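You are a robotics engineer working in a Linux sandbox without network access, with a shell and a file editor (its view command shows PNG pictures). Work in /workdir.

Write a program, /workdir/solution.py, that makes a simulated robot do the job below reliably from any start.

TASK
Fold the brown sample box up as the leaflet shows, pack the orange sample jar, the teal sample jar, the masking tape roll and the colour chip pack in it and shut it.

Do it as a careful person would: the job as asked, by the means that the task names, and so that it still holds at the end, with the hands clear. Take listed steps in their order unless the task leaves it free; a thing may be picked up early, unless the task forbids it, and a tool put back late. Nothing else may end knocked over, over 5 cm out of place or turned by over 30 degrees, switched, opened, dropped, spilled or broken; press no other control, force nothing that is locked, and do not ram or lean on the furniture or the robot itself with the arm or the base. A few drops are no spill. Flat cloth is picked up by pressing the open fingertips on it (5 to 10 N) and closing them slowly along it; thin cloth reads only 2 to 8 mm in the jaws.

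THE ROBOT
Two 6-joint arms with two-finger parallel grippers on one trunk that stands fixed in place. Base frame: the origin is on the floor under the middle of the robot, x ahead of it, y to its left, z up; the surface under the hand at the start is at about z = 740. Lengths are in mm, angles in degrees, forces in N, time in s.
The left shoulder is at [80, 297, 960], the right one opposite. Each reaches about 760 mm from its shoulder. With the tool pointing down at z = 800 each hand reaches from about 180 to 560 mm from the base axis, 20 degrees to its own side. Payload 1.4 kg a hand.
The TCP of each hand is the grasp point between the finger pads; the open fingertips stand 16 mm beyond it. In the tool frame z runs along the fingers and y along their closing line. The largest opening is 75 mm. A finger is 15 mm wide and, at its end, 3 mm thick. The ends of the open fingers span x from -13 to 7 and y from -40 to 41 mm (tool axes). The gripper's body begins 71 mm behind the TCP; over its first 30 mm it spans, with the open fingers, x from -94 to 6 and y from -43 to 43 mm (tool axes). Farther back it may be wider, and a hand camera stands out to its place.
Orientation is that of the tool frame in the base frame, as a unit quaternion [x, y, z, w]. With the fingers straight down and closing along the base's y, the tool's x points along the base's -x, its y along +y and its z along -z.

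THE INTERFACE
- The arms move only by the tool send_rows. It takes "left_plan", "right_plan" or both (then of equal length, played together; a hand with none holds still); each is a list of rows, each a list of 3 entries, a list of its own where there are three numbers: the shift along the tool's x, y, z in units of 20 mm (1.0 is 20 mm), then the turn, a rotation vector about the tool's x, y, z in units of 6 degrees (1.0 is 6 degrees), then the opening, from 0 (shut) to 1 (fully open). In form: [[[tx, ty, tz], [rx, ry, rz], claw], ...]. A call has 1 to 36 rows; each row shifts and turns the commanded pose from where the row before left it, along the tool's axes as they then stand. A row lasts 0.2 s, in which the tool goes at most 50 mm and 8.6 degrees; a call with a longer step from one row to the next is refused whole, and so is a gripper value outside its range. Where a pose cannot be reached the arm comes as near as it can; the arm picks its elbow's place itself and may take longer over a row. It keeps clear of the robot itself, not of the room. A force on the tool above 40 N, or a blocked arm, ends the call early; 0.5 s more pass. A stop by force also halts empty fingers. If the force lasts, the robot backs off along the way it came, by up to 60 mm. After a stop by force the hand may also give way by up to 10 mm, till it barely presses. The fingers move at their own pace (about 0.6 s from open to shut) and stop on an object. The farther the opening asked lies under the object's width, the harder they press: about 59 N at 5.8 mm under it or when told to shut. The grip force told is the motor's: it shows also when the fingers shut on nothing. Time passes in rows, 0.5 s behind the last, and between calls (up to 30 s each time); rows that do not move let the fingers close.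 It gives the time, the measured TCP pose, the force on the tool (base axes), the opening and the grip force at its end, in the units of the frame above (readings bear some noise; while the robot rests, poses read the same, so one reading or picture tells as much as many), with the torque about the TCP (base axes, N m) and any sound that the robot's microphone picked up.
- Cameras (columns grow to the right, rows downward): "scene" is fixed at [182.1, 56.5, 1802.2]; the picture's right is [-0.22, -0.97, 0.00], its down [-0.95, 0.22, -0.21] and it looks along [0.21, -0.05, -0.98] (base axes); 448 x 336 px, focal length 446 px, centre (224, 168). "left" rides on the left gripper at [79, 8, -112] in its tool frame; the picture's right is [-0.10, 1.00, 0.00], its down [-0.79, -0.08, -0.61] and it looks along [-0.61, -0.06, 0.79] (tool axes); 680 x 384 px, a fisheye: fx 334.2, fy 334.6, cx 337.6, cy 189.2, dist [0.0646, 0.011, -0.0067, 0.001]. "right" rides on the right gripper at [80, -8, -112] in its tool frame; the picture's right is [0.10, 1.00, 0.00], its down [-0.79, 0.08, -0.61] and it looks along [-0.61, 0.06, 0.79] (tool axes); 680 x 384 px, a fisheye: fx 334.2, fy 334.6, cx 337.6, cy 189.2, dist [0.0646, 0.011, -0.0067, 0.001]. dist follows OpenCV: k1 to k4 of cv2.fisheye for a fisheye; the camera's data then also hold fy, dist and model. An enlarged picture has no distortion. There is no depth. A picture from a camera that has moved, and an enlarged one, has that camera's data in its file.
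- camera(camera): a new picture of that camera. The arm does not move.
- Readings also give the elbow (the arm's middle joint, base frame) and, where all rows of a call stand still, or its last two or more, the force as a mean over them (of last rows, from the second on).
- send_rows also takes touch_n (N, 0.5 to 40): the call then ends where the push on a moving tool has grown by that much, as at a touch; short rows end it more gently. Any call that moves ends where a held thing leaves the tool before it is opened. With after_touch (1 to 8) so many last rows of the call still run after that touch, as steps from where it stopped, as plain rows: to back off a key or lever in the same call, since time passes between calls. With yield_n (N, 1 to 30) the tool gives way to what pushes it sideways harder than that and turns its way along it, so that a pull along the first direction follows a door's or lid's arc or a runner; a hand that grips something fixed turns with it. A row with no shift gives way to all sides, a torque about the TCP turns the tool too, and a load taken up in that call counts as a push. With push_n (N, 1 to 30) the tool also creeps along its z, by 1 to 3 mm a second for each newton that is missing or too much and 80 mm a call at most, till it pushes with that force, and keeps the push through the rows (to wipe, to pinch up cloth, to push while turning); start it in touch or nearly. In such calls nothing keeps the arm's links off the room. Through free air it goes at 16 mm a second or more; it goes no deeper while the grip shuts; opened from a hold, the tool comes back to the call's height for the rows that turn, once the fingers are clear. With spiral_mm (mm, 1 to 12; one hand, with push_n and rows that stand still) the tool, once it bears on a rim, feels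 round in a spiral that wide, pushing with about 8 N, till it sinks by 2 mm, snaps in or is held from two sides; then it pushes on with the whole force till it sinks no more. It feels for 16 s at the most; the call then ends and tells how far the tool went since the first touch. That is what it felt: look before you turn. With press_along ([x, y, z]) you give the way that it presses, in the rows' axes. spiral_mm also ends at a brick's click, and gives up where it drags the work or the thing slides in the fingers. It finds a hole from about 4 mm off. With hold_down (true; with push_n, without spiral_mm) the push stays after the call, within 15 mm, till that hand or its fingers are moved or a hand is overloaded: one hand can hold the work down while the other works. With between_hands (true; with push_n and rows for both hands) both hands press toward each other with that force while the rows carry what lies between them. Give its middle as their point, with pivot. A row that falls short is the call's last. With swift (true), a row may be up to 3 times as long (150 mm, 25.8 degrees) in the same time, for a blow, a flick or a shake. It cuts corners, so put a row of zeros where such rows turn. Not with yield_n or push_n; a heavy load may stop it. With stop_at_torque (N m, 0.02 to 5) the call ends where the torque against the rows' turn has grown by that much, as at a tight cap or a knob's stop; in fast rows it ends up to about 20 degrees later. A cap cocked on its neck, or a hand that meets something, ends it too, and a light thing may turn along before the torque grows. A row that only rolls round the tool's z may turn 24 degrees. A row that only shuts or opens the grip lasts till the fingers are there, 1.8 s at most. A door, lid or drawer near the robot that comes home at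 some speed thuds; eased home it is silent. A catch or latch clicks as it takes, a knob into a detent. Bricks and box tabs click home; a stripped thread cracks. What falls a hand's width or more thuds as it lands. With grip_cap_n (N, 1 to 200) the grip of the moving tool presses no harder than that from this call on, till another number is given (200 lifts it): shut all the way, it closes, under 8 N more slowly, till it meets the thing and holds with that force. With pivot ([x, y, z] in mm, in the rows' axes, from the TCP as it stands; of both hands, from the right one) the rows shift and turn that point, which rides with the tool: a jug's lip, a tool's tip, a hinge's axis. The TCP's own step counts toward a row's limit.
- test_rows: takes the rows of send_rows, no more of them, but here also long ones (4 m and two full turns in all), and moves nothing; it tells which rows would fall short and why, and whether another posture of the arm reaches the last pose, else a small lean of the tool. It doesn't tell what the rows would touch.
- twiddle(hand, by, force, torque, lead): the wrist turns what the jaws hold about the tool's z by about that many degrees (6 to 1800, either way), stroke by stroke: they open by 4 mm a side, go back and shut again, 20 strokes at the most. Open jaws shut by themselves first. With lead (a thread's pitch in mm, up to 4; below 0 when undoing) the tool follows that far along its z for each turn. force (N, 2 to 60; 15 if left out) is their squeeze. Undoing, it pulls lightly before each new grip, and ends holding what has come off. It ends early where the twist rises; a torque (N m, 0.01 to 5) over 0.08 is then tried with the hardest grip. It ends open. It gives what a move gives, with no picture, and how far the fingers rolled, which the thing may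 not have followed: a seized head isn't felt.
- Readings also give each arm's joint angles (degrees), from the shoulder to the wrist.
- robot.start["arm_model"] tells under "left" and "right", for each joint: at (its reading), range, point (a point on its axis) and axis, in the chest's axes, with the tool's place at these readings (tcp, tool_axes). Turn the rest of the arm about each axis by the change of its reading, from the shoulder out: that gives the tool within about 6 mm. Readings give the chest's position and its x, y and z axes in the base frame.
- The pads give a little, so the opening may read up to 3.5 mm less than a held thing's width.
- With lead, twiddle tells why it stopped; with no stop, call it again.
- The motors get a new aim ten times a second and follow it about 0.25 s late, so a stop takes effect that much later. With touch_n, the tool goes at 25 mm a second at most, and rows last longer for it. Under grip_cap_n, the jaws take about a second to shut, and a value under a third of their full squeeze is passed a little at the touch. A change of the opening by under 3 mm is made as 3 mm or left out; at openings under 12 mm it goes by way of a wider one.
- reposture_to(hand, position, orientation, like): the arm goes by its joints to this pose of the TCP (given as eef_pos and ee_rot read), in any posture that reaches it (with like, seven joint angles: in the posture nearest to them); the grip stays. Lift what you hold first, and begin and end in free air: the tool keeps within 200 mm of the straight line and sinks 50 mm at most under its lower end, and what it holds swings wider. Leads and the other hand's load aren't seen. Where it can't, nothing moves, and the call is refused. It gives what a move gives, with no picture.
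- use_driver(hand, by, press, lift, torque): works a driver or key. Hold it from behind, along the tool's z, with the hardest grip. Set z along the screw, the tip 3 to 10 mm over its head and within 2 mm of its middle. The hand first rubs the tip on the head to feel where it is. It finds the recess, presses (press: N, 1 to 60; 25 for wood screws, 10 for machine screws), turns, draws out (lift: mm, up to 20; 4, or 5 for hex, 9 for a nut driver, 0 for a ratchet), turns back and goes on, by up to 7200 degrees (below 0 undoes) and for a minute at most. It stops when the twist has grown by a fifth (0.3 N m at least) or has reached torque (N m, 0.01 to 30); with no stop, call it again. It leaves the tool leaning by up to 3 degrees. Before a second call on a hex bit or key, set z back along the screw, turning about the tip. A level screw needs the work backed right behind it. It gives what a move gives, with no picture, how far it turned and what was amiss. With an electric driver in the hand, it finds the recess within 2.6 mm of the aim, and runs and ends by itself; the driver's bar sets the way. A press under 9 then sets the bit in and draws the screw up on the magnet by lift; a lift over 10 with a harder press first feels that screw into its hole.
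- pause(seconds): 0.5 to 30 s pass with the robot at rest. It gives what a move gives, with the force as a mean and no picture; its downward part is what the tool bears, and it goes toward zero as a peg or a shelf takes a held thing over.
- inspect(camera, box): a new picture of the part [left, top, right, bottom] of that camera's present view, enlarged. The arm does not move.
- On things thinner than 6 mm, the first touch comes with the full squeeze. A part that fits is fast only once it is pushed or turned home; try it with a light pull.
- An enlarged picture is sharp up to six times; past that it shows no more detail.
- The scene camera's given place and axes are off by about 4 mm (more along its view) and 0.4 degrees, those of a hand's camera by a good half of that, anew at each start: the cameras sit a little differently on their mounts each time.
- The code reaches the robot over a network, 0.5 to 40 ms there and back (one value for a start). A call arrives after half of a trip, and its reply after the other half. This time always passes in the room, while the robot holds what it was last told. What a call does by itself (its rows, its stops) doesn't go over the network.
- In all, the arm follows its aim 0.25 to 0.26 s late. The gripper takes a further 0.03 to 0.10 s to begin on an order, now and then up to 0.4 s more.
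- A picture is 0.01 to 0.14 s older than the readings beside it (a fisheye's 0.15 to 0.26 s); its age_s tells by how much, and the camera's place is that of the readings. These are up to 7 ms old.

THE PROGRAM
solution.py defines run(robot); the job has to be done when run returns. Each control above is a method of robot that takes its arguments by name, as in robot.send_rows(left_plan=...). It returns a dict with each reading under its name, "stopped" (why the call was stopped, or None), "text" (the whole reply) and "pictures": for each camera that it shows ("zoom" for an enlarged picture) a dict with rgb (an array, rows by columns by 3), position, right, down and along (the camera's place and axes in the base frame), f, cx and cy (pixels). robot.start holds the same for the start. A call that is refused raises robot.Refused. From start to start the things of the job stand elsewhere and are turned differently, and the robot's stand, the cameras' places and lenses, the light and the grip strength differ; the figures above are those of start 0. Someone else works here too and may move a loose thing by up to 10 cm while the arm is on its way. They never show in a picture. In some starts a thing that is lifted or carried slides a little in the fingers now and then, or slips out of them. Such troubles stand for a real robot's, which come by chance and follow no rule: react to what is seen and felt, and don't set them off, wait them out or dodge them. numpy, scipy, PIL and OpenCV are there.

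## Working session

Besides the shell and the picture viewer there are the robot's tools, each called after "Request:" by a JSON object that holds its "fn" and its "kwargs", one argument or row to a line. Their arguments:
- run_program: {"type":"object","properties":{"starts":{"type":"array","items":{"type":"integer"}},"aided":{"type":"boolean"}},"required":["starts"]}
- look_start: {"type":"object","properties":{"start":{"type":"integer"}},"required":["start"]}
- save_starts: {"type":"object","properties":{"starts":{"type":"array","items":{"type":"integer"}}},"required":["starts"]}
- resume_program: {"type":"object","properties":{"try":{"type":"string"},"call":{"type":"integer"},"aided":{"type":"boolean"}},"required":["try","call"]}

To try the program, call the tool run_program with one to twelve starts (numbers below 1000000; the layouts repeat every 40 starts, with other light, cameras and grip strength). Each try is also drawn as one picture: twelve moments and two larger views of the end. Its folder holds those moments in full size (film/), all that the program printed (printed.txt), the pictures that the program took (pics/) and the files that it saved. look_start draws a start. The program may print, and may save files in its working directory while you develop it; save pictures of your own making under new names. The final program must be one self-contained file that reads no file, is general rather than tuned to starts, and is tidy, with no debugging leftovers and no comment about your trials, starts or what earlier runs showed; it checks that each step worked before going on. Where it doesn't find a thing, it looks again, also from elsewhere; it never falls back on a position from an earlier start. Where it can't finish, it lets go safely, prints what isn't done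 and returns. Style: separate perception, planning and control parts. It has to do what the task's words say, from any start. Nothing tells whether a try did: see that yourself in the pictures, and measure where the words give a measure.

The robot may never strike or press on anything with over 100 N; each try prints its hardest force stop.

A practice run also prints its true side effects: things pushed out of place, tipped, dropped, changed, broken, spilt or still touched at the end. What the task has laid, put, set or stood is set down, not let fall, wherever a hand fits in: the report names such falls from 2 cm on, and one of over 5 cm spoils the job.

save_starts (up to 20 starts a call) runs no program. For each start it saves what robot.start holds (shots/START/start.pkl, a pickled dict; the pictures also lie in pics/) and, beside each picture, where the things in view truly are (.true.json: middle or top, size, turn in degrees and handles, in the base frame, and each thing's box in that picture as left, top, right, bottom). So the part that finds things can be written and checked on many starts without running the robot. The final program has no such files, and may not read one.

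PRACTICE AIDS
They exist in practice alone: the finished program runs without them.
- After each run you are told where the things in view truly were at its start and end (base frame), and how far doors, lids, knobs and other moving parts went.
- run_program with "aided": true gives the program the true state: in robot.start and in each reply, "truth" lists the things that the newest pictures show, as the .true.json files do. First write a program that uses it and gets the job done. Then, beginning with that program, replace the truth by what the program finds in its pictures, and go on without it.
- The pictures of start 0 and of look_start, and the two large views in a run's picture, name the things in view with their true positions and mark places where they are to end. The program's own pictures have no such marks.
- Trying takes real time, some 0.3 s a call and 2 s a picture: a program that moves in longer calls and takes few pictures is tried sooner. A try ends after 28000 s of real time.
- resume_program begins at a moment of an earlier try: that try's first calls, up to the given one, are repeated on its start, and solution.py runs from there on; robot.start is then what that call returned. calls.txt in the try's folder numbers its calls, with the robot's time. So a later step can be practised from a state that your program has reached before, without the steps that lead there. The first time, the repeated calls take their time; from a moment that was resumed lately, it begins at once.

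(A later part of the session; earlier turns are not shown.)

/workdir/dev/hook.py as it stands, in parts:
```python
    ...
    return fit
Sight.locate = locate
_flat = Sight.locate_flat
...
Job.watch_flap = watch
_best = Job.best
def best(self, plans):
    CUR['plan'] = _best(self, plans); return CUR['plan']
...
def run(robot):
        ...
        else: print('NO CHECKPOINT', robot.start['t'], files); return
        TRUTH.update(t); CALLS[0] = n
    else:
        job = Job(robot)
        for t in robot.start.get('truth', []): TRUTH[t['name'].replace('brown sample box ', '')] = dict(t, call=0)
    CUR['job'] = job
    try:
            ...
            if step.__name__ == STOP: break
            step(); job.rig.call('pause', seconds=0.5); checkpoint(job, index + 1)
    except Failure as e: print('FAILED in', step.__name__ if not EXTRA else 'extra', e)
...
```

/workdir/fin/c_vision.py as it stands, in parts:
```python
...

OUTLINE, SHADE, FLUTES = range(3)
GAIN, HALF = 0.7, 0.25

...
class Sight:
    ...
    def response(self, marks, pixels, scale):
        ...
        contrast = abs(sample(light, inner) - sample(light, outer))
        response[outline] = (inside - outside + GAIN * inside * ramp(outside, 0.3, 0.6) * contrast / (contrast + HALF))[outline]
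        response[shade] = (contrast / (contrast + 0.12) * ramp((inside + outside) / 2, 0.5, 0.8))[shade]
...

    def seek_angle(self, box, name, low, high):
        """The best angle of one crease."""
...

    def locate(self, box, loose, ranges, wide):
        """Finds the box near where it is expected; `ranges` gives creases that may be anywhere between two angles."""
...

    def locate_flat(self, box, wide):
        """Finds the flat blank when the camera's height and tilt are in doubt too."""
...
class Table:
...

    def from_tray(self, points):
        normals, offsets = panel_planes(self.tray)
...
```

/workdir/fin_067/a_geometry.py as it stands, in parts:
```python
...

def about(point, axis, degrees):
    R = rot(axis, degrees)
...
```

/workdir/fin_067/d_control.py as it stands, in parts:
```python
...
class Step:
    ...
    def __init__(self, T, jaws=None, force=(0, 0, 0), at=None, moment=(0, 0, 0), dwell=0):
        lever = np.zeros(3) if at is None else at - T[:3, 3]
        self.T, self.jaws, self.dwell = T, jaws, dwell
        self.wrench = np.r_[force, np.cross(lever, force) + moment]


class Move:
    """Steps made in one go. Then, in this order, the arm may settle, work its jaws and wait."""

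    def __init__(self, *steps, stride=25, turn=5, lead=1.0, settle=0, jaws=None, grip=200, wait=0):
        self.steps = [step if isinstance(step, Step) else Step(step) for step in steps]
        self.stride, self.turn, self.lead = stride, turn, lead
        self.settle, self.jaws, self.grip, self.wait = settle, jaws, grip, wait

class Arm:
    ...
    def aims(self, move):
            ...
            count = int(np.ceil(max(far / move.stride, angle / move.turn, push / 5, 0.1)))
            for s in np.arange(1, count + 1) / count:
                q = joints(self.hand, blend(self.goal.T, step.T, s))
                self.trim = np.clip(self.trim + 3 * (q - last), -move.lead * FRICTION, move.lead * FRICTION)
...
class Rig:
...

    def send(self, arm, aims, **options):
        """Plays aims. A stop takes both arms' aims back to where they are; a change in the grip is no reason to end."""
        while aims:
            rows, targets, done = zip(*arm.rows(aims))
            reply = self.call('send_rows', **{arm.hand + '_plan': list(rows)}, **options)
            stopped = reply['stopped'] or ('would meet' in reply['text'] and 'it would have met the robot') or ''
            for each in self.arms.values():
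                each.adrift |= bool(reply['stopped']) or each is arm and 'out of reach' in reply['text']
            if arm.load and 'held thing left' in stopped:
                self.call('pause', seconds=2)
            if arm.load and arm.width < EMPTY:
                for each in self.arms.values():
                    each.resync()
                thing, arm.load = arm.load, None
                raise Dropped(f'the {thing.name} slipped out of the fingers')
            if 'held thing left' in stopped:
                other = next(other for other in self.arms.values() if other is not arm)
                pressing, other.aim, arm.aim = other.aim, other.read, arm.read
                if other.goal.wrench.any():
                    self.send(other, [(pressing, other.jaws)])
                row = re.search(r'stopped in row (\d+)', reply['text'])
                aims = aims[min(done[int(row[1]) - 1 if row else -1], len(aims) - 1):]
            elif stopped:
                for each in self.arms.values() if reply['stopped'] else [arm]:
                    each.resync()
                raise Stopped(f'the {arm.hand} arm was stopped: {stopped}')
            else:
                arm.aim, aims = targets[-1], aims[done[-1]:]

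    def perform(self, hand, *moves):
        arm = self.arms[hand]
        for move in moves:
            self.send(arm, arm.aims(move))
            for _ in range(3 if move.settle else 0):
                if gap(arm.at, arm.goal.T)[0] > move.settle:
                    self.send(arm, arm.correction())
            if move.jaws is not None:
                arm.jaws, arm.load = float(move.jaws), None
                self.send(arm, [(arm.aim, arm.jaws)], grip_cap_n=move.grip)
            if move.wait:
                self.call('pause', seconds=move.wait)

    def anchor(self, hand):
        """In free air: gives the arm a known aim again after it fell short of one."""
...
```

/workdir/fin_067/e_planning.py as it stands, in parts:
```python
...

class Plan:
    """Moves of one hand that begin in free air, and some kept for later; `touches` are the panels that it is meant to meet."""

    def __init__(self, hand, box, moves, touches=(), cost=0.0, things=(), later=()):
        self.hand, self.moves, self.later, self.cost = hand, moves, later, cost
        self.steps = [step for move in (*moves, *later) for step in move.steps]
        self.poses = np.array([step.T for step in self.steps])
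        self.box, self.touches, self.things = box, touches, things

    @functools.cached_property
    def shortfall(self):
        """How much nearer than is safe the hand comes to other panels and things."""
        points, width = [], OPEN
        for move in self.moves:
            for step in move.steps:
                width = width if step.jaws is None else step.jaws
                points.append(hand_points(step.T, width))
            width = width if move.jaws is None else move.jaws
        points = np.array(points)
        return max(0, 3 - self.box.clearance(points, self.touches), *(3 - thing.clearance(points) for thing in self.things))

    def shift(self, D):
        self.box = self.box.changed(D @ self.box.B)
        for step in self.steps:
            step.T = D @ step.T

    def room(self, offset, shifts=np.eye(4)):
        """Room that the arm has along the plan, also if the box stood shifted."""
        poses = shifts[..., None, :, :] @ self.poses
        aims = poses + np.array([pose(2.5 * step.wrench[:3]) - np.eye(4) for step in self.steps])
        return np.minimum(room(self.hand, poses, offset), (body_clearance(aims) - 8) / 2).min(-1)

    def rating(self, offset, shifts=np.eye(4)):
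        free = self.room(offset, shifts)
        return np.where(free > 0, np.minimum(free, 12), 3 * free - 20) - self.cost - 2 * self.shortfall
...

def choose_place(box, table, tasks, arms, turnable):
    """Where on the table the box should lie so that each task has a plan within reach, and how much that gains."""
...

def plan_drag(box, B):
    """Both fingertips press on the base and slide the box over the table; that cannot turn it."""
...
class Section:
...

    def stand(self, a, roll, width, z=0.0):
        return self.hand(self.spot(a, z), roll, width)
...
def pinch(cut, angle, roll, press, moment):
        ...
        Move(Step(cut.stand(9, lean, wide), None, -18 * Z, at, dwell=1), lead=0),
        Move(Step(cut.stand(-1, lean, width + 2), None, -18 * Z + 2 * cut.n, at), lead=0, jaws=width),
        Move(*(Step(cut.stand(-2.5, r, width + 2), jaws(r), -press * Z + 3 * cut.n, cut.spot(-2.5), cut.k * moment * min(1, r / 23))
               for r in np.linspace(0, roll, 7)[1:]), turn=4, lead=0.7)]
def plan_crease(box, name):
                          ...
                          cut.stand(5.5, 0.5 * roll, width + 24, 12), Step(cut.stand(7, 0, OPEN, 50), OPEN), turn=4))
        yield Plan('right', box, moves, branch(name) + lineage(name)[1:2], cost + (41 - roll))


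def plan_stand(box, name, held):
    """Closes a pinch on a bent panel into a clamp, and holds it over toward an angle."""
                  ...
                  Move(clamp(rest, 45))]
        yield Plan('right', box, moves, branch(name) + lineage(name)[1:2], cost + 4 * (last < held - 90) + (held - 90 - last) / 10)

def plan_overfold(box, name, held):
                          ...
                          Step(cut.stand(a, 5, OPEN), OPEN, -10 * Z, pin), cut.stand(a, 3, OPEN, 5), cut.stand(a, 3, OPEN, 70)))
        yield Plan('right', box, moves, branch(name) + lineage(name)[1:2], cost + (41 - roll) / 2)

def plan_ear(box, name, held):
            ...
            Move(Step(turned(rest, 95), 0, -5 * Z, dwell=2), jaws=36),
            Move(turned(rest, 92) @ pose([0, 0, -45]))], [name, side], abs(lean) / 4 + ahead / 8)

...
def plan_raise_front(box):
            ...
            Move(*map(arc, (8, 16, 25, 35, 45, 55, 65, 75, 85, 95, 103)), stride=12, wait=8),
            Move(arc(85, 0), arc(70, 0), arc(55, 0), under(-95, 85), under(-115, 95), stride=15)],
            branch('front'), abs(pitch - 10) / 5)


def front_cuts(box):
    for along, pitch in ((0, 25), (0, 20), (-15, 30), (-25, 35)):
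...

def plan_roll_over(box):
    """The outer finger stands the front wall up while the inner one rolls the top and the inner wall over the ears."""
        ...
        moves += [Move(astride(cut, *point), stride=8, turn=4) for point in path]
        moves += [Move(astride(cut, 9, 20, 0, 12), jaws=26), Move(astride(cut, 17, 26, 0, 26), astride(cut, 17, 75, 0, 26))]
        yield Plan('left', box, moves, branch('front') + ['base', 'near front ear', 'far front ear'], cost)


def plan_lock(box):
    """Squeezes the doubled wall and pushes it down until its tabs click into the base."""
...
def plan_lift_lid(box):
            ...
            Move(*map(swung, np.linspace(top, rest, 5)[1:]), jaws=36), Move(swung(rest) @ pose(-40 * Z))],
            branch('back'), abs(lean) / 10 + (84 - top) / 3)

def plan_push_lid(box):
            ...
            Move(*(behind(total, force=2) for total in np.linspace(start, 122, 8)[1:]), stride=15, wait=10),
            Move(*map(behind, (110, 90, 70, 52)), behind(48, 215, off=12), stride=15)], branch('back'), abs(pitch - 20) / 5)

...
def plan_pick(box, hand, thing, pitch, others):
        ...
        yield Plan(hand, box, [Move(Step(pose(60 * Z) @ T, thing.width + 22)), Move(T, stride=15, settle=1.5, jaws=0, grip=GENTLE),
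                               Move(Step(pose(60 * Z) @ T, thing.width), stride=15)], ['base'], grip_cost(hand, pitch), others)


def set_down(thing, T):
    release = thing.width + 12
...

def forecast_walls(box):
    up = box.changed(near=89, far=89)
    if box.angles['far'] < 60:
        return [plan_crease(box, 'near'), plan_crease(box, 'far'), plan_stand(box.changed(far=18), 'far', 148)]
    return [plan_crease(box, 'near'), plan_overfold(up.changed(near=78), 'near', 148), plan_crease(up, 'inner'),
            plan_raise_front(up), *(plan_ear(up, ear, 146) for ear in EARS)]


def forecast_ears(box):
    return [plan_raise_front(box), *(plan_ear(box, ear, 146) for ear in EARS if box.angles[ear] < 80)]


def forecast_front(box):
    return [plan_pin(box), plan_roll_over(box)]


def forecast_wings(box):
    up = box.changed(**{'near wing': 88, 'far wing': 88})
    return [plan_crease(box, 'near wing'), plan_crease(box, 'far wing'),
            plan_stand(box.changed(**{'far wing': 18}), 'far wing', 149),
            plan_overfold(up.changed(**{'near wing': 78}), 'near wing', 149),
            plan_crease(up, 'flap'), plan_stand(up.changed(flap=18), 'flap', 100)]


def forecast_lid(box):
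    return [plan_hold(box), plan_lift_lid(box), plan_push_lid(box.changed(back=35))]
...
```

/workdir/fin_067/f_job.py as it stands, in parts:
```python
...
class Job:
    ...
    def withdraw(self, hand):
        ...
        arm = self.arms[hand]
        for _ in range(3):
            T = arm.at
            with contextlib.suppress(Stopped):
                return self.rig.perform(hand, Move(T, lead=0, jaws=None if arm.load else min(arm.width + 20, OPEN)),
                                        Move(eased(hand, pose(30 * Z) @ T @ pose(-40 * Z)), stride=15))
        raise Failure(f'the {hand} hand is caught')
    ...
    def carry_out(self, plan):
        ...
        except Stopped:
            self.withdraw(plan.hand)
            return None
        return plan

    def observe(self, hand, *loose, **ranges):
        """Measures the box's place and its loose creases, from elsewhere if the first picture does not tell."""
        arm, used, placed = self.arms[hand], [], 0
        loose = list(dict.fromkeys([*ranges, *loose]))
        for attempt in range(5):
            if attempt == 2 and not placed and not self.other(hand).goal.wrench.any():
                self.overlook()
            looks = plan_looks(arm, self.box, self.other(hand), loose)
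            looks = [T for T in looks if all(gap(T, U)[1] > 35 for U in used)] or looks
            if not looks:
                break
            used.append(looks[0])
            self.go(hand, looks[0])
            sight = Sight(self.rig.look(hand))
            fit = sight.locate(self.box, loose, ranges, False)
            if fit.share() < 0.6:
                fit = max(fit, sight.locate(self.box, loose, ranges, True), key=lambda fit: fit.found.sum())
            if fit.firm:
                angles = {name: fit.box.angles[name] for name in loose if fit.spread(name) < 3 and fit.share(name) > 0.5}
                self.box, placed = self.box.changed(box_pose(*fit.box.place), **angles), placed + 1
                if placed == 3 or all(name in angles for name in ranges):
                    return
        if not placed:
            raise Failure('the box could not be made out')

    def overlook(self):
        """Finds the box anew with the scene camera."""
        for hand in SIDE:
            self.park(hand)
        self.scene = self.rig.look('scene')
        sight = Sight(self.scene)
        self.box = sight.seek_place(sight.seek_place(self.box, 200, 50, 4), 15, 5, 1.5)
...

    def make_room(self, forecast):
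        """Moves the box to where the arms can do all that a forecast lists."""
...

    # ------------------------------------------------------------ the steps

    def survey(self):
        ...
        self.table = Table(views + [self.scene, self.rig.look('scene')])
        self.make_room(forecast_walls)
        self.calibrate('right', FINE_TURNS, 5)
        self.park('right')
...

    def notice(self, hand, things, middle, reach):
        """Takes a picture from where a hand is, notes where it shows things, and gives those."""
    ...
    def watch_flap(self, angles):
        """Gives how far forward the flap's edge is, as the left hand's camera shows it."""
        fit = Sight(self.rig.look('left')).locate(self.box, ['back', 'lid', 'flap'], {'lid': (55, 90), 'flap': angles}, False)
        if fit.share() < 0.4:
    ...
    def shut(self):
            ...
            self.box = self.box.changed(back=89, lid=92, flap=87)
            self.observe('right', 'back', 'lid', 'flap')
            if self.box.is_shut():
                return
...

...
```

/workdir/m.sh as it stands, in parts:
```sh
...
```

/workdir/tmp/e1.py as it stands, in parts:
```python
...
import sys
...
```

View /workdir/tmp/a.png

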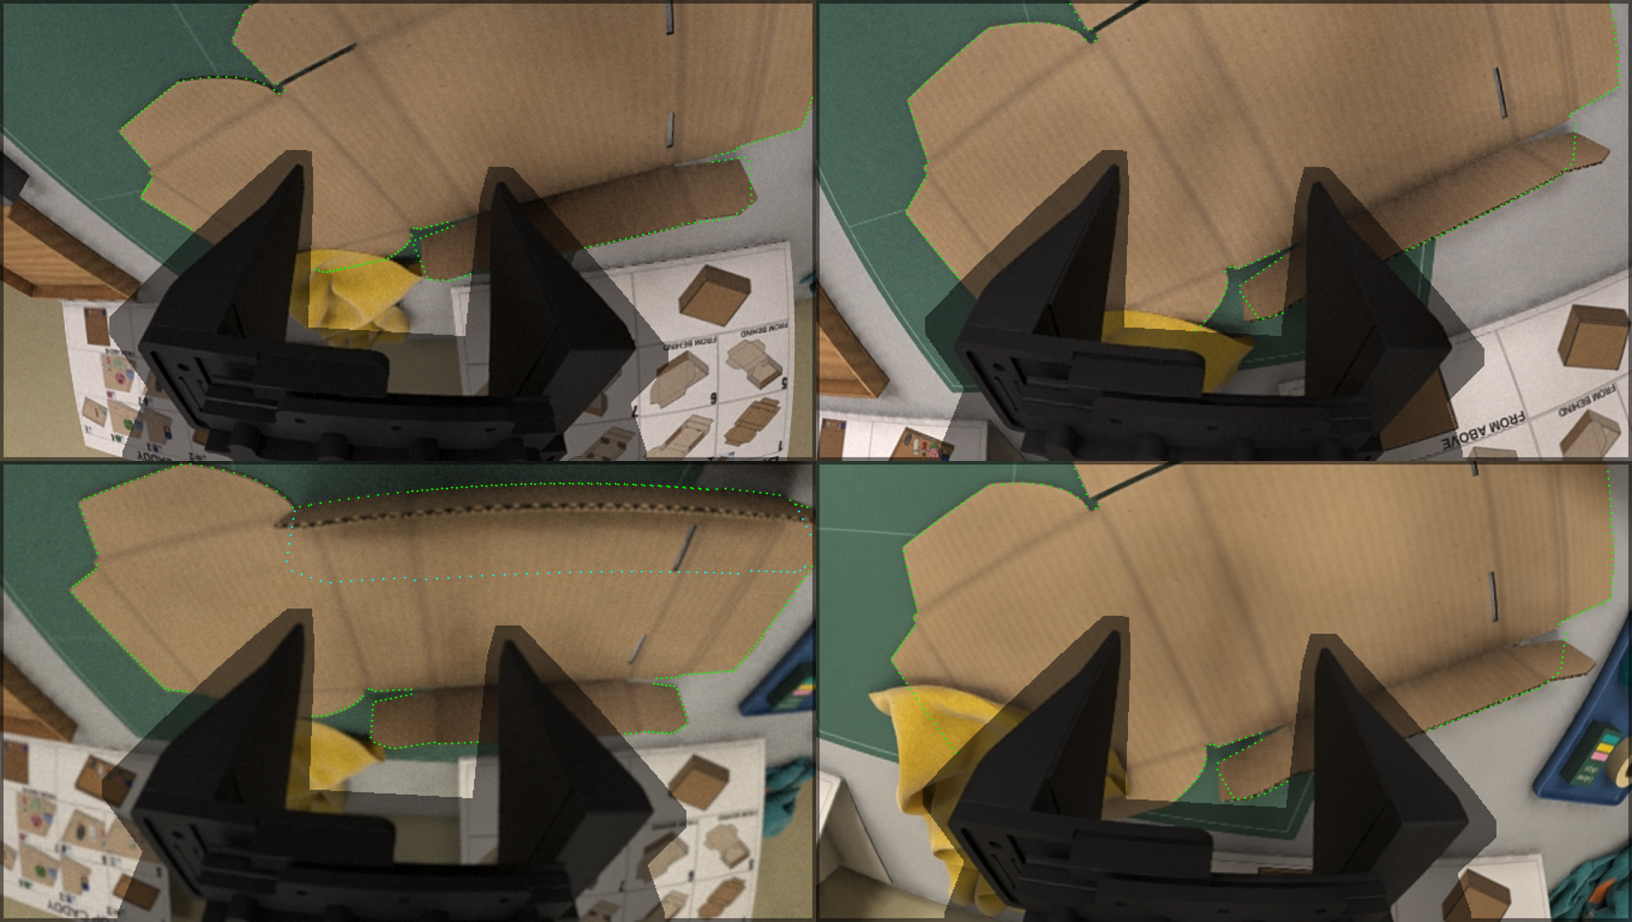

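```bash
cd /workdir && python3 - <<'E'
def edit(p,*pairs):
    s=open(p).read()
    for a,b in pairs:
        assert s.count(a)==1,(p,s.count(a),a[:70])
        s=s.replace(a,b)
    open(p,'w').write(s)
def between(p,a,b):
    s=open(p).read(); i=s.index(a); return s[i:s.index(b,i)]
p='fin/c_vision.py'
edit(p,("OUTLINE, SHADE, FLUTES = range(3)\nGAIN, HALF = 0.7, 0.25","OUTLINE, SHADE, FLUTES = range(3)"),
("GAIN * inside * ramp(outside, 0.3, 0.6) * contrast / (contrast + HALF)","0.7 * inside * ramp(outside, 0.3, 0.6) * contrast / (contrast + 0.25)"),
(between(p,"    def seek_angle(","    def locate_flat"),'''    def seek_angles(self, box, ranges, earlier, anew):
        """The best angles of some creases by this picture and earlier ones, each with the pose that it gave the box."""
        def merit(angles):
            marks = [(sight, Marks(sight.view, box.changed(B, **angles), every=2)) for sight, B in [(self, box.B), *earlier]]
            return (sum(sight.merit(each, each.pixel[:, None], 3)[0] for sight, each in marks)
                    - 0.01 * sum(abs(angle - box.angles[name]) for name, angle in angles.items()))

        def climb(angles):
            for name, (low, high) in list(ranges.items()) * min(len(ranges), 2):
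                step = 2 if name in ('back', 'lid') else 4
                angles = max(({**angles, name: angle} for angle in np.arange(low, high + step, step)), key=merit)
            return angles

        starts = [[box.angles[name] for name in ranges]]
        if anew and len(ranges) > 1:
            starts += itertools.product(*(np.linspace(*span, 5)[1::2] for span in ranges.values()))
        return box.changed(**max((climb(dict(zip(ranges, start))) for start in starts), key=merit))

    def locate(self, box, loose, ranges, earlier=()):
        """Finds the box, first near where it is expected; `ranges` gives creases that may be anywhere between two angles."""
        fits = []
        for wide, anew in ((False, False), (False, True), (True, True)):
            if (wide or not anew or len(ranges) > 1) and not any(fit.share() > 0.72 for fit in fits):
                placed = self.seek_place(self.seek_place(box, 120, 30, 12) if wide else box, 18, 6, 5)
                fits.append(self.refine(self.seek_angles(placed, ranges, earlier, anew), loose))
        return max(fits, key=lambda fit: fit.found.sum() - 0.5 * len(fit.found))

'''))
p='fin/d_control.py'
edit(p,('''    """Steps made in one go. Then, in this order, the arm may settle, work its jaws and wait."""

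    def __init__(self, *steps, stride=25, turn=5, lead=1.0, settle=0, jaws=None, grip=200, wait=0):''',
'''    """Steps made in one go. Then, in this order, the arm may settle, work its jaws and wait.

    A jerky move is one in which pressing fingertips slide; if that trips the force limit, it is made once more.
    """

    def __init__(self, *steps, stride=25, turn=5, lead=1.0, settle=0, jaws=None, grip=200, wait=0, jerky=False):'''),
("        self.stride, self.turn, self.lead = stride, turn, lead\n","        self.stride, self.turn, self.lead, self.jerky = stride, turn, lead, jerky\n"),
('''            for s in np.arange(1, count + 1) / count:
                q = joints(''','''            shares = np.arange(1, count + 1) / count
            if move.settle and step is move.steps[-1] and far > 12:
                shares = np.r_[shares * (far - 9), far - 6, far - 3, far] / far
            for s in shares:
                q = joints('''),
(between(p,"    def send(","    def anchor"),'''    def send(self, arm, aims, **options):
        """Plays aims. A stop takes both arms' aims back to where they are; a change in the grip is no reason to end."""
        other = next(other for other in self.arms.values() if other is not arm)
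        while aims:
            rows, targets, done = zip(*arm.rows(aims))
            reply = self.call('send_rows', **{arm.hand + '_plan': list(rows)}, **options)
            stopped = reply['stopped'] or ('would meet' in reply['text'] and 'it would have met the robot') or ''
            arm.adrift |= bool(stopped) or 'out of reach' in reply['text']
            eased_grip = 'held thing left' in stopped
            if arm.load and eased_grip:
                self.call('pause', seconds=2)
            dropped = arm.load and arm.width < EMPTY
            if dropped or stopped and not eased_grip:
                arm.resync()
            else:
                arm.aim = arm.read if stopped else targets[-1]
            if reply['stopped']:
                self.restore(other, keep=eased_grip or f'({other.hand} hand)' not in reply['text'])
            if dropped:
                thing, arm.load = arm.load, None
                raise Dropped(f'the {thing.name} slipped out of the fingers')
            if stopped and not eased_grip:
                raise Stopped(f'the {arm.hand} arm was stopped: {stopped}')
            row = re.search(r'stopped in row (\\d+)', reply['text'])
            aims = aims[min(done[int(row[1]) - 1 if row else -1], len(aims) - 1) if stopped else done[-1]:]

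    def restore(self, arm, keep):
        """After the other arm's stop, an arm that was holding the box presses again."""
        pressing, arm.aim, arm.adrift = arm.aim, arm.read, True
        if keep and arm.goal.wrench.any():
            self.send(arm, [(blend(arm.read, pressing, 0.5), arm.jaws), (pressing, arm.jaws)])
        else:
            arm.resync()

    def make(self, arm, move):
        self.send(arm, arm.aims(move))
        for _ in range(3 if move.settle else 0):
            if gap(arm.at, arm.goal.T)[0] > move.settle:
                self.send(arm, arm.correction())
        if move.jaws is not None:
            arm.jaws, arm.load = float(move.jaws), None
            self.send(arm, [(arm.aim, arm.jaws)], grip_cap_n=move.grip)
        if move.wait:
            self.call('pause', seconds=move.wait)

    def perform(self, hand, *moves):
        for move in moves:
            try:
                self.make(self.arms[hand], move)
            except Stopped:
                if not move.jerky:
                    raise
                self.make(self.arms[hand], move)

'''))
p='fin/e_planning.py'
edit(p,(between(p,"class Plan:","    def shift("),'''class Plan:
    """Moves of one hand that begin in free air, and some kept for later.

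    `touches` are the panels that it is meant to meet, `outcome` the angles at which it should leave creases.
    """

    def __init__(self, hand, box, moves, touches=(), cost=0.0, outcome=(), things=(), later=()):
        self.hand, self.moves, self.later, self.cost = hand, moves, later, cost
        self.steps = [step for move in (*moves, *later) for step in move.steps]
        self.poses = np.array([step.T for step in self.steps])
        self.box, self.touches, self.outcome, self.things = box, touches, dict(outcome), things

    @functools.cached_property
    def swept(self):
        """Points on the hand all along the moves."""
        points, width = [], OPEN
        for move in self.moves:
            for step in move.steps:
                width = width if step.jaws is None else step.jaws
                points.append(hand_points(step.T, width))
            width = width if move.jaws is None else move.jaws
        return np.concatenate(points)

    @functools.cached_property
    def shortfall(self):
        """How much nearer than is safe the hand comes to other panels and things."""
        return max(0, 3 - self.box.clearance(self.swept, self.touches), *(3 - thing.clearance(self.swept) for thing in self.things))

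    def footprint(self):
        """Points round the part of the table that the hand comes down to."""
        low = np.r_[self.swept[self.swept[:, 2] < TABLE + 15], [self.box.at(0, 0)]]
        return low[np.unique([np.argmax(low @ [cos(way), sin(way), 0]) for way in range(0, 360, 45)])]

'''),
(between(p,"def choose_place(","def plan_drag"),'''def rate_places(box, table, tasks, arms, shifts):
    """How well the arms could do all of some tasks, each a list of plans, if the box were shifted in given ways."""
    rating = np.full(len(shifts), 12.0)
    for plans in tasks:
        low = moved(plans[0].footprint(), shifts)
        trespass = np.maximum(table.edge + 12 - low[..., 0].min(1), table.trespass(low)).clip(0)
        rating = np.minimum(rating, np.max([plan.rating(arms[plan.hand].calibration.offset, shifts) for plan in plans], 0) - trespass / 2)
    return rating


def choose_place(box, table, now, soon, arms, turnable):
    """A better place for the box if the tasks to be done now call for one, with an eye to those that come soon."""
    def trespass(shifts):
        corners = box.corners()
        low = corners[corners[:, 2] < TABLE + 45]
        return np.max([table.edge + 3 - moved(corners[:4], shifts)[..., 0].min(1), table.right + 10 - moved(corners, shifts)[..., 1].min(1),
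                       table.trespass(moved(np.r_[low, (low + np.roll(low, 1, 0)) / 2], shifts))], 0).clip(0)

    now, stay = [list(plans) for plans in now], np.eye(4)[None]
    present = (rate_places(box, table, now, arms, stay) - trespass(stay) / 2)[0]
    if present > 7:
        return None
    turns = np.arange(-30, 31, 5) if turnable else box.place[2:]
    places = np.array(list(itertools.product(np.arange(300, 540, 10), np.arange(-340, -40, 10), turns)))
    shifts = np.array([box_pose(*place) for place in places]) @ inv(box.B)
    outside = trespass(shifts)
    places, shifts, outside = (column[outside < outside.min() + 10] for column in (places, shifts, outside))
    rating = rate_places(box, table, now, arms, shifts) - outside / 2
    outlook = rate_places(box, table, [list(plans) for plans in soon], arms, shifts).clip(-30, 9)
    best = np.argmax(rating + 0.3 * outlook - abs(places - box.place) @ [0.01, 0.01, 0.03])
    return box_pose(*places[best]) if rating[best] > present + 3 else None


'''),
("lead=0, jaws=width),\n","lead=0, jaws=width, jerky=True),\n"),
("branch(name) + lineage(name)[1:2], cost + (41 - roll))","branch(name) + lineage(name)[1:2], cost + (41 - roll), {name: rest_angle(roll + 2)})"),
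("        yield Plan('right', box, moves, branch(name) + lineage(name)[1:2], cost + 4 * (last < held - 90) + (held - 90 - last) / 10)",
 "        cost += 4 * (last < held - 90) + (held - 90 - last) / 10\n        yield Plan('right', box, moves, branch(name) + lineage(name)[1:2], cost, sprung_back(box, name, 90 + last))"),
("cost + (41 - roll) / 2)","cost + (41 - roll) / 2, sprung_back(box, name, held))"),
("def plan_stand(",'''def sprung_back(box, name, held):
    """The angles after a panel was held over; far over, a side's ears are bent back by the blank."""
    return {name: rest_angle(held) - 2, **{ear: min(box.angles[ear], 135 - held) for ear in branch(name) if ear in EARS}}


def plan_stand('''),
("[name, side], abs(lean) / 4 + ahead / 8)","[name, side], abs(lean) / 4 + ahead / 8, {name: rest - 2})"),
("            branch('front'), abs(pitch - 10) / 5)","            branch('front'), abs(pitch - 10) / 5, {'front': 50})"),
('''Move(astride(cut, 17, 26, 0, 26), astride(cut, 17, 75, 0, 26))]
        yield Plan('left', box, moves, branch('front') + ['base', 'near front ear', 'far front ear'], cost)


def plan_lock''','''off_the_wall(cut)]
        yield Plan('left', box, moves, branch('front') + ['base', *EARS[:2]], cost, DOUBLED)


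def plan_lock'''),
('''Move(astride(cut, 17, 26, 0, 26), astride(cut, 17, 75, 0, 26))]
        yield Plan('left', box, moves, branch('front') + ['base', 'near front ear', 'far front ear'], cost)
''','''off_the_wall(cut)]
        yield Plan('left', box, moves, branch('front') + ['base', *EARS[:2]], cost, DOUBLED)
'''),
("def plan_roll_over(",'''def off_the_wall(cut):
    return Move(astride(cut, 17, 26, 0, 26), astride(cut, 17, 70, 0, 26), astride(cut, -15, 85, -5, 26))


def plan_roll_over('''),
("def front_cuts(","DOUBLED = {'front': 90, 'top': 78, 'inner': 101, 'near': 90, 'far': 90, **dict.fromkeys(EARS[:2], 90)}\n\n\ndef front_cuts("),
("abs(lean) / 10 + (84 - top) / 3)","abs(lean) / 10 + (84 - top) / 3, {'back': rest})"),
("stride=15)], branch('back'), abs(pitch - 20) / 5)","stride=15)],\n            branch('back'), abs(pitch - 20) / 5, {'back': 50, 'lid': 5})"),
("grip_cost(hand, pitch), others)\n\n\ndef set_down","grip_cost(hand, pitch), things=others)\n\n\ndef set_down"),
("['base'], grip_cost(hand, pitch), others)","['base'], grip_cost(hand, pitch), things=others)"),
(between(p,"def forecast_walls","def forecast_lid"),'''def forecast_walls(box):
    up = box.changed(near=89, far=89)
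    if box.angles['far'] < 60:
        return [plan_crease(box, 'far'), plan_stand(box.changed(far=18), 'far', 148)]
    return [plan_overfold(up.changed(near=78), 'near', 148), plan_crease(up, 'inner'), *forecast_ears(up)]


def forecast_ears(box):
    return [plan_raise_front(box), *(plan_ear(box, ear, 146) for ear in EARS if box.angles[ear] < 80)]


def forecast_front(box):
    return [plan_pin(box), plan_roll_over(box.changed(front=50))]


def forecast_wings(box):
    up = box.changed(**{'near wing': 88, 'far wing': 88})
    far = [plan_stand(box.changed(**{'far wing': 18}), 'far wing', 149)] * (box.angles['far wing'] < 80)
    near = [plan_crease(box, 'near wing'), plan_overfold(up.changed(**{'near wing': 78}), 'near wing', 149)] * (box.angles['near wing'] < 80)
    return [*far, *near, plan_crease(up, 'flap'), plan_stand(up.changed(flap=18), 'flap', 100)]


'''))
s=open(p).read().replace("        cost += 4 * (last < held - 90) + (held - 90 - last) / 10\n        yield Plan('right', box, moves, branch(name) + lineage(name)[1:2], cost, sprung_back(box, name, 90 + last))",
"        short = held - 90 - last\n        yield Plan('right', box, moves, branch(name) + lineage(name)[1:2], cost + 4 * (short > 0) + short / 10, sprung_back(box, name, 90 + last))"); open(p,'w').write(s)
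edit('fin/a_geometry.py',("def about(",'''def moved(points, shifts):
    """The same points under each of several poses."""
    return points @ shifts[:, :3, :3].swapaxes(1, 2) + shifts[:, None, :3, 3]


def about('''))
p='fin/c_vision.py'
edit(p,(between(p,"    def from_tray","PAINTS"),'''    def trespass(self, points):
        """How far sets of points reach beyond the free part, at the back or toward the tray."""
        normals, offsets = panel_planes(self.tray)
        from_tray = (points[..., :2] @ normals[:4, :2].T - offsets[:4]).max(-1)
        return np.maximum(points[..., 0] - self.edge - 380, 28 - from_tray).max(-1)


'''))
p='fin/f_job.py'
edit(p,('''        for _ in range(3):
            T = arm.at
''','''        for aside in (0, 30, 30):
            T = arm.at
'''),("pose(30 * Z) @ T @ pose(-40 * Z)","pose(30 * Z + aside * SIDE[hand] * Y) @ T @ pose(-40 * Z)"),
('''            self.withdraw(plan.hand)
            return None
        return plan
''','''            self.withdraw(plan.hand)
            return None
        self.box = self.box.changed(**plan.outcome)
        return plan

    def work(self, forecast, planner, *arguments):
        """Acts, after moving the box if it lies badly for that."""
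        self.make_room(lambda box: [planner(box, *arguments)], forecast)
        return self.act(planner, *arguments)
'''),
(between(p,"    def observe(","    def overlook"),'''    def observe(self, hand, *loose, **ranges):
        """Measures the box's place and its loose creases; after a picture that is unclear or surprises, also from elsewhere."""
        arm, used, earlier, angles = self.arms[hand], [], [], {}
        loose = list(dict.fromkeys([*ranges, *loose]))
        way = lambda T: unit(apply(T, arm.calibration.mount[:3, 3]) - self.box.at(0, 0))
        for attempt in range(5):
            if attempt == 2 and not earlier and not self.other(hand).goal.wrench.any():
                self.overlook()
            looks = plan_looks(arm, self.box, self.other(hand), loose)
            looks = [T for T in looks if all(way(T) @ way(U) < cos(25) for U in used)] or looks[attempt:]
            if not looks:
                break
            used.append(looks[0])
            self.go(hand, looks[0])
            sight = Sight(self.rig.look(hand))
            fit = sight.locate(self.box, loose, ranges, earlier)
            if fit.firm:
                self.box = self.box.changed(box_pose(*fit.box.place))
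                earlier.append((sight, fit.box.B))
                clear = {name: fit.box.angles[name] for name in loose if fit.spread(name) < 3 and fit.share(name) > 0.5}
                expected = all(name in clear and abs(clear[name] - self.box.angles[name]) < 8 for name in ranges)
                angles = clear if expected or len(earlier) > 1 else angles
                if expected or len(earlier) == 3 or all(name in angles for name in ranges):
                    break
        if not earlier:
            raise Failure('the box could not be made out')
        self.box = self.box.changed(**angles)

'''),
(between(p,"    def make_room(","    # ------------------------------------------------------------ the steps"),'''    def make_room(self, now, soon=lambda box: []):
        """Moves the box, if need be, to where the arms can do all that one forecast lists, and much of another."""
        turnable = max(self.box.angles['near'], self.box.angles['far']) > 60
        for _ in range(3):
            B = choose_place(self.box, self.table, now(self.box), soon(self.box), self.arms, turnable)
            if B is None:
                return
            self.release('left')
            self.release('right', park=False)
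            if self.act(plan_carry if turnable else plan_drag, B):
                self.box = self.box.changed(B)
            self.observe('right', 'near', 'far')

    def release(self, hand, park=True):
        arm = self.arms[hand]
        if arm.at[2, 3] < TABLE + 75 or arm.goal.wrench.any():
            self.withdraw(hand)
        if park:
            self.park(hand)

    def let_go(self):
        for hand in (*SIDE, *SIDE):
            with contextlib.suppress(Failure):
                self.release(hand)

'''),
("        self.make_room(forecast_walls)\n        self.calibrate","        self.scene.brown = self.scene.card_colour(find_blank(self.scene)[0])\n        self.make_room(forecast_walls, lambda box: [plan_crease(box, 'near')])\n        self.calibrate"),
('''        self.scene = self.rig.look('scene')
        sight''','''        brown, self.scene = self.scene.brown, self.rig.look('scene')
        self.scene.brown = brown
        sight'''),
(between(p,"    def stand(","    def notice("),'''    def stand(self, forecast, name, least, held):
        """Folds a panel that lies on the table until it rests at an angle."""
        for _ in range(9):
            angle = self.box.angles[name]
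            if angle >= least:
                return
            if angle < 12:
                self.work(forecast, plan_crease, name)
            elif angle < 45 or held < 135:
                self.work(forecast, plan_stand, name, held)
            elif self.work(forecast, plan_overfold, name, held):
                held, least = held + 6, least - 1.5
            self.observe('right', *branch(name), **{name: (-4, 112)})
        if self.box.angles[name] < least - 4:
            raise Failure(f'the {name} panel would not stay up')

    def fold_sides(self):
        for side in ('far', 'near'):
            self.stand(forecast_walls, side, 86, 148)

    def fold_ears(self):
        self.stand(forecast_ears, 'inner', 12, 43)
        for ear in EARS:
            for held in (146, 146, 149, 152, None):
                self.observe('right', *branch(PANELS[ear][0]), **{ear: (-44, 120)})
                if self.box.angles[ear] >= (80 if held else 75):
                    break
                if not held:
                    raise Failure(f'the {ear} would not stay in')
                self.work(forecast_ears, plan_ear, ear, held)

    def pin(self, planner):
        """The right hand holds the box down where the left one can carry out a planner's plans."""
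        self.make_room(lambda box: [plan_pin(box), planner(box)], forecast_front)
        if not self.arms['right'].goal.wrench.any():
            self.release('left')
            if not self.act(plan_pin):
                raise Failure('the box could not be held down')
            self.observe('left')

    def fold_front(self):
        """Raises the front wall, rolls it over the ears and presses it till both of its tabs have clicked."""
        clicks = self.rig.clicks
        for _ in range(7):
            front, top, inner = (self.box.angles[name] for name in branch('front'))
            planner = plan_raise_front if front < 38 else plan_roll_over if top + inner < 140 else plan_lock
            self.pin(planner)
            done = self.act(planner)
            if done and planner is plan_raise_front:
                self.observe('left', 'inner', *EARS[:2], front=(-4, 100))
            elif not done or planner is plan_lock:
                self.release('left')
                self.release('right', park=False)
                self.observe('right', *EARS[:2], front=(20, 100), top=(0, 92), inner=(0, 112))
                if self.rig.clicks >= clicks + 2 and self.box.angles['front'] > 84:
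                    self.box = self.box.changed(**DOUBLED)
                    return
        raise Failure('the front wall did not lock')

    def fold_wings(self):
        for wing in ('far wing', 'near wing'):
            self.stand(forecast_wings, wing, 85, 149)

    def fold_flap(self):
        self.stand(forecast_wings, 'flap', 48, 100)

    def raise_lid(self):
        for _ in range(3):
            self.make_room(forecast_lid)
            self.park('right')
            self.observe('left')
            if self.act(plan_hold) and self.arms['left'].width > 4:
                self.observe('right', 'lid', 'flap', 'back')
                for _ in range(2):
                    if self.box.angles['back'] < 28:
                        self.act(plan_lift_lid)
                        self.observe('right', 'lid', 'flap', back=(0, 70))
                if self.box.angles['back'] > 20:
                    self.act(plan_push_lid)
            self.release('left')
            self.observe('right', 'flap', back=(0, 80), lid=(-5, 30))
            if self.box.angles['back'] + self.box.angles['lid'] > 45:
                return
        raise Failure('the back wall would not stay up')

'''),
("self.box, ['back', 'lid', 'flap'], {'lid': (55, 90), 'flap': angles}, False)","self.box, ['back', 'lid', 'flap'], {'lid': (55, 90), 'flap': angles})"),
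("self.observe('right', 'back', 'lid', 'flap')\n            if self.box.is_shut","self.observe('right', 'flap', back=(40, 94), lid=(10, 100))\n            if self.box.is_shut"),
('''(self.raise_front, 'raising the front wall'),
                (self.lock_front, 'locking the front wall'), (self.fold_wings, 'folding the wings'),
                (self.fold_flap, 'folding the tuck flap'), (self.raise_lid, 'raising the back wall'),
                (self.pack, 'packing the things'), (self.shut, 'shutting the lid')]
''','''(self.fold_front, 'locking the front wall'),
                (self.fold_wings, 'folding the wings'), (self.fold_flap, 'folding the tuck flap'),
                (self.raise_lid, 'raising the back wall'), (self.pack, 'packing the things'), (self.shut, 'shutting the lid')]
'''))
s=open(p).read(); i=s.rindex("    def let_go(self):")
s=s[:i]+'''    def attempt(self, step):
        """Does a step; if it fails, lets go and takes it up once more from what the pictures then show."""
        try:
            step()
        except Failure:
            self.let_go()
            if self.table:
                self.observe('right', *HINGES)
            step()


def run(robot):
    job = Job(robot)
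    steps = job.steps()
    for index, (step, _) in enumerate(steps):
        try:
            job.attempt(step)
        except Failure as failure:
            print(f'Stopped because {failure}. Not done: ' + ', '.join(name for _, name in steps[index:]) + '.')
            break
    job.let_go()
'''
open(p,'w').write(s)

p='dev/hook.py'
edit(p,(between(p,"def locate(self","Sight.locate = locate"),'''def locate(self, box, loose, ranges, earlier=()):
    fit = _locate(self, box, loose, ranges, earlier); tr = true_angles(); remember('locate', (box, list(loose), dict(ranges)), fit)
    print(CALLS[0], ' see' + '+' * len(earlier), '%.2f' % fit.share(), '' if fit.firm else 'WEAK', np.array(fit.box.place).round(), 'err', errs(fit.box).round(),
          ' '.join('%s %.0f/%.0f' % (short(n), fit.box.angles[n], tr.get(n, np.nan)) + '?' * int(fit.spread(n) > 3 or fit.share(n) < 0.5) for n in loose))
    return fit
'''),
("            step(); job.rig.call","            job.attempt(step); job.rig.call"),
("        TRUTH.update(t); CALLS[0] = n\n",'''        TRUTH.update(t); CALLS[0] = n
        if not hasattr(job.arms['left'].calibration, 'browns'):
            d = pickle.load(open(os.path.dirname(f) + '/browns.pkl', 'rb')); first = min(first, 3); job.scene.brown = None
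            for h, a in job.arms.items(): a.calibration.browns = [d[h]]; a.view.brown = None
'''),
("_best = Job.best\n",'''_fail = Failure.__init__
def fail(self, text):
    _fail(self, text)
    if type(self) is not Stopped: print(CALLS[0], 'RAISED', text)
Failure.__init__ = fail
_best = Job.best
'''))
E
cat > tmp/br.py <<'E'
exec(open('/workdir/tmp/e1.py').read().split("if __name__")[0])
for st in (1,2,5,8,17,37):
    F=browns('067',st); pickle.dump({f['hand']:f['view'].brown for f in F},open(rdir('067',st)+'/browns.pkl','wb'))
E
python3 tmp/br.py; ./m.sh "STOP=None"
cat > tmp/o7.py <<'E'
exec(open('/workdir/tools/f.py').read())
for st in (5,17,2,8,37,1):
    job=ckjob('067',st,0); box=job.box; print('start',st,'edge',job.table.edge,np.round(box.place))
    def step(now,soon,label):
        global box
        t=time.time(); B=choose_place(box,job.table,now(box),soon(box),job.arms,box.angles['far']>60)
        if B is not None: box=box.changed(B)
        r=rate_places(box,job.table,[list(p) for p in now(box)],job.arms,np.eye(4)[None])[0]
        print('  ',label,'%.0f'%r,'' if B is None else ('-> %s %.0fs'%(np.round(box.place),time.time()-t)),end=';')
    def work(fc,pl,*a,**out):
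        global box
        step(lambda b:[pl(b,*a)],fc,pl.__name__[5:]+' '+(''.join(w[0] for w in a[0].split()) if a else '')); box=box.changed(**out)
    work(forecast_walls,plan_crease,'far',far=18); work(forecast_walls,plan_stand,'far',148,far=88)
    work(forecast_walls,plan_crease,'near',near=18); work(forecast_walls,plan_stand,'near',148,near=70); work(forecast_walls,plan_overfold,'near',148,near=88)
    work(forecast_ears,plan_crease,'inner',inner=18)
    for e in EARS: work(forecast_ears,plan_ear,e,146,**{e:87})
    for pl,out in ((plan_raise_front,dict(front=50)),(plan_roll_over,DOUBLED),(plan_lock,DOUBLED)):
        step(lambda b:[plan_pin(b),pl(b)],forecast_front,pl.__name__[5:]); box=box.changed(**out)
    for w in ('far wing','near wing'):
        work(forecast_wings,plan_crease,w,**{w:18}); work(forecast_wings,plan_stand,w,149,**{w:70}); work(forecast_wings,plan_overfold,w,149,**{w:88})
    work(forecast_wings,plan_crease,'flap',flap=18); work(forecast_wings,plan_stand,'flap',100,flap=55)
    step(forecast_lid,lambda b:[],'lid'); box=box.changed(back=50,lid=5); step(forecast_closing,lambda b:[],'close'); print()
E
python3 tmp/o7.py | sed 's/  */ /g; s/\. / /g; s/\.\]/]/g'
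```

```text
start 5 edge 325.0 [ 461 -214 -14]
 crease f 9 ; stand f 7 ; crease n 7 -> [ 480 -210 -30] 6s; stand n 5 ; overfold n 6 -> [ 450 -220 20] 7s; crease i 12 ; ear nfe 12 ; ear ffe 12 ; ear nbe 12 ; ear fbe 12 -> [ 440 -220 15] 3s; raise_front 11 ; roll_over 11 -> [ 440 -180 15] 1s; lock 12 ; crease fw 12 -> [ 440 -160 5] 5s; stand fw 12 ; overfold fw 12 ; crease nw 6 -> [ 440 -130 10] 4s; stand nw 5 ; overfold nw 6 -> [ 430 -130 5] 5s; crease f 12 ; stand f 12 ; lid 9 ; close 10 ;
start 17 edge 150.0 [ 402 -115 9]
 crease f 12 -> [ 350 -140 9] 1s; stand f 12 ; crease n 12 -> [ 380 -160 -10] 4s; stand n 5 ; overfold n 10 ; crease i 12 ; ear nfe 12 ; ear ffe 9 ; ear nbe 11 ; ear fbe 12 ; raise_front 11 ; roll_over 11 ; lock 12 ; crease fw 12 ; stand fw 12 -> [ 390 -160 -5] 5s; overfold fw 12 ; crease nw 10 ; stand nw 5 ; overfold nw 10 ; crease f 12 ; stand f 12 ; lid 7 ; close 11 ;
start 2 edge 300.0 [ 417 -159 -7]
 crease f 12 ; stand f 12 ; crease n 2 -> [ 460 -170 20] 6s; stand n 2 ; overfold n 6 -> [ 430 -170 5] 6s; crease i 12 ; ear nfe 12 ; ear ffe 12 -> [ 420 -170 15] 5s; ear nbe 12 ; ear fbe 12 ; raise_front 11 ; roll_over 11 ; lock 12 ; crease fw 12 -> [ 410 -140 10] 4s; stand fw 12 ; overfold fw 12 ; crease nw 5 ; stand nw 4 ; overfold nw 6 ; crease f 12 ; stand f 12 ; lid 9 -> [ 420 -120 5] 3s; close 10 ;
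start 8 edge 195.0 [ 352 -209 26]
 crease f 12 -> [ 330 -250 26] 1s; stand f 9 ; crease n 12 -> [ 380 -250 10] 7s; stand n 5 ; overfold n 10 ; crease i 12 ; ear nfe 11 ; ear ffe 12 ; ear nbe 12 ; ear fbe 12 ; raise_front 11 ; roll_over 11 -> [ 390 -220 10] 1s; lock 10 ; crease fw 12 -> [ 330 -220 10] 6s; stand fw 12 ; overfold fw 12 ; crease nw 12 ; stand nw 5 ; overfold nw 10 ; crease f 12 ; stand f 12 ; lid 9 -> [400 -90 10] 4s; close 12 -> [ 400 -150 -10] 1s;
start 37 edge 145.0 [ 334 -168 35]
 crease f 12 -> [ 300 -180 35] 1s; stand f 7 ; crease n 12 -> [ 390 -210 0] 5s; stand n 5 ; overfold n 10 ; crease i 12 ; ear nfe 12 ; ear ffe 11 ; ear nbe 12 ; ear fbe 12 ; raise_front 11 ; roll_over 11 ; lock 12 ; crease fw 12 -> [ 390 -210 -5] 5s; stand fw 12 ; overfold fw 12 ; crease nw 9 ; stand nw 3 ; overfold nw 10 ; crease f 12 ; stand f 12 ; lid 9 -> [ 410 -180 -5] 3s; close 10 ;
start 1 edge 180.0 [ 369 -292 20]
 crease f 12 -> [ 340 -300 20] 1s; stand f 11 ; crease n 12 -> [ 380 -320 10] 5s; stand n 6 ; overfold n 12 ; crease i 12 ; ear nfe 11 ; ear ffe 12 ; ear nbe 12 ; ear fbe 11 ; raise_front 11 ; roll_over 11 -> [ 370 -230 5] 1s; lock 12 ; crease fw 12 ; stand fw 12 ; overfold fw 12 ; crease nw 12 ; stand nw 5 ; overfold nw 8 ; crease f 12 ; stand f 12 ; lid 10 -> [ 410 -190 -5] 3s; close 12 -> [ 410 -230 -15] 0s;
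```

```bash
cd /workdir && cat > tools/ed.py <<'E'
def edit(p,*pairs):
    s=open(p).read()
    for a,b in pairs:
        assert s.count(a)==1,(p,s.count(a),a[:70])
        s=s.replace(a,b)
    open(p,'w').write(s)
def between(p,a,b):
    s=open(p).read(); i=s.index(a); return s[i:s.index(b,i)]
A,B,C,D,E,F=['/workdir/fin/'+n+'.py' for n in ('a_geometry','b_model','c_vision','d_control','e_planning','f_job')]; H='/workdir/dev/hook.py'
E
python3 - <<'EOF'
exec(open('/workdir/tools/ed.py').read())
edit(D,("        self.T, self.jaws, self.dwell = T, jaws, dwell\n","        self.T, self.jaws, self.dwell = T, jaws, dwell\n        self.presses = at if force[2] < -5 else None\n"))
edit(E,('''        trespass = np.maximum(table.edge + 12 - low[..., 0].min(1), table.trespass(low)).clip(0)
''','''        pressed = moved(np.array([box.at(0, 0)] + [step.presses for step in plans[0].steps if step.presses is not None]), shifts)
        trespass = np.max([table.edge + 20 - pressed[..., 0].min(1), 12 - abs(low[..., 0].min(1) - table.edge),
                           table.trespass(low)], 0).clip(0)
'''))
EOF
python3 tmp/o7.py | sed 's/  */ /g; s/\. / /g; s/\.\]/]/g' | head -6; ./m.sh "STOP=None"
```

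```text
start 5 edge 325.0 [ 461 -214 -14]
 crease f 9 ; stand f 7 ; crease n 11 -> [ 450 -230 25] 7s; stand n 5 ; overfold n 6 ; crease i 11 ; ear nfe 12 ; ear ffe 12 ; ear nbe 12 ; ear fbe 12 -> [ 440 -220 15] 3s; raise_front 11 ; roll_over 11 -> [ 440 -180 15] 1s; lock 12 ; crease fw 12 -> [ 430 -170 5] 5s; stand fw 12 ; overfold fw 12 ; crease nw 9 ; stand nw 5 ; overfold nw 6 ; crease f 12 ; stand f 12 ; lid 10 -> [ 430 -150 0] 3s; close 10 ;
start 17 edge 150.0 [ 402 -115 9]
 crease f 12 -> [ 350 -140 9] 1s; stand f 12 ; crease n 12 -> [ 380 -160 -10] 4s; stand n 5 ; overfold n 10 ; crease i 12 ; ear nfe 12 ; ear ffe 9 ; ear nbe 11 ; ear fbe 12 ; raise_front 11 ; roll_over 11 ; lock 12 ; crease fw 12 ; stand fw 12 -> [ 390 -160 -5] 5s; overfold fw 12 ; crease nw 10 ; stand nw 5 ; overfold nw 10 ; crease f 12 ; stand f 12 ; lid 7 ; close 11 ;
start 2 edge 300.0 [ 417 -159 -7]
 crease f 12 ; stand f 12 ; crease n 7 ; stand n 5 ; overfold n 9 -> [ 400 -180 0] 7s; crease i 12 ; ear nfe 10 ; ear ffe 10 ; ear nbe 10 ; ear fbe 12 ; raise_front 11 ; roll_over 11 ; lock 12 ; crease fw 12 ; stand fw 12 ; overfold fw 12 ; crease nw 12 -> [ 400 -140 5] 3s; stand nw 5 ; overfold nw 10 -> [ 410 -140 -5] 4s; crease f 12 ; stand f 12 ; lid 7 ; close 12 ;
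```

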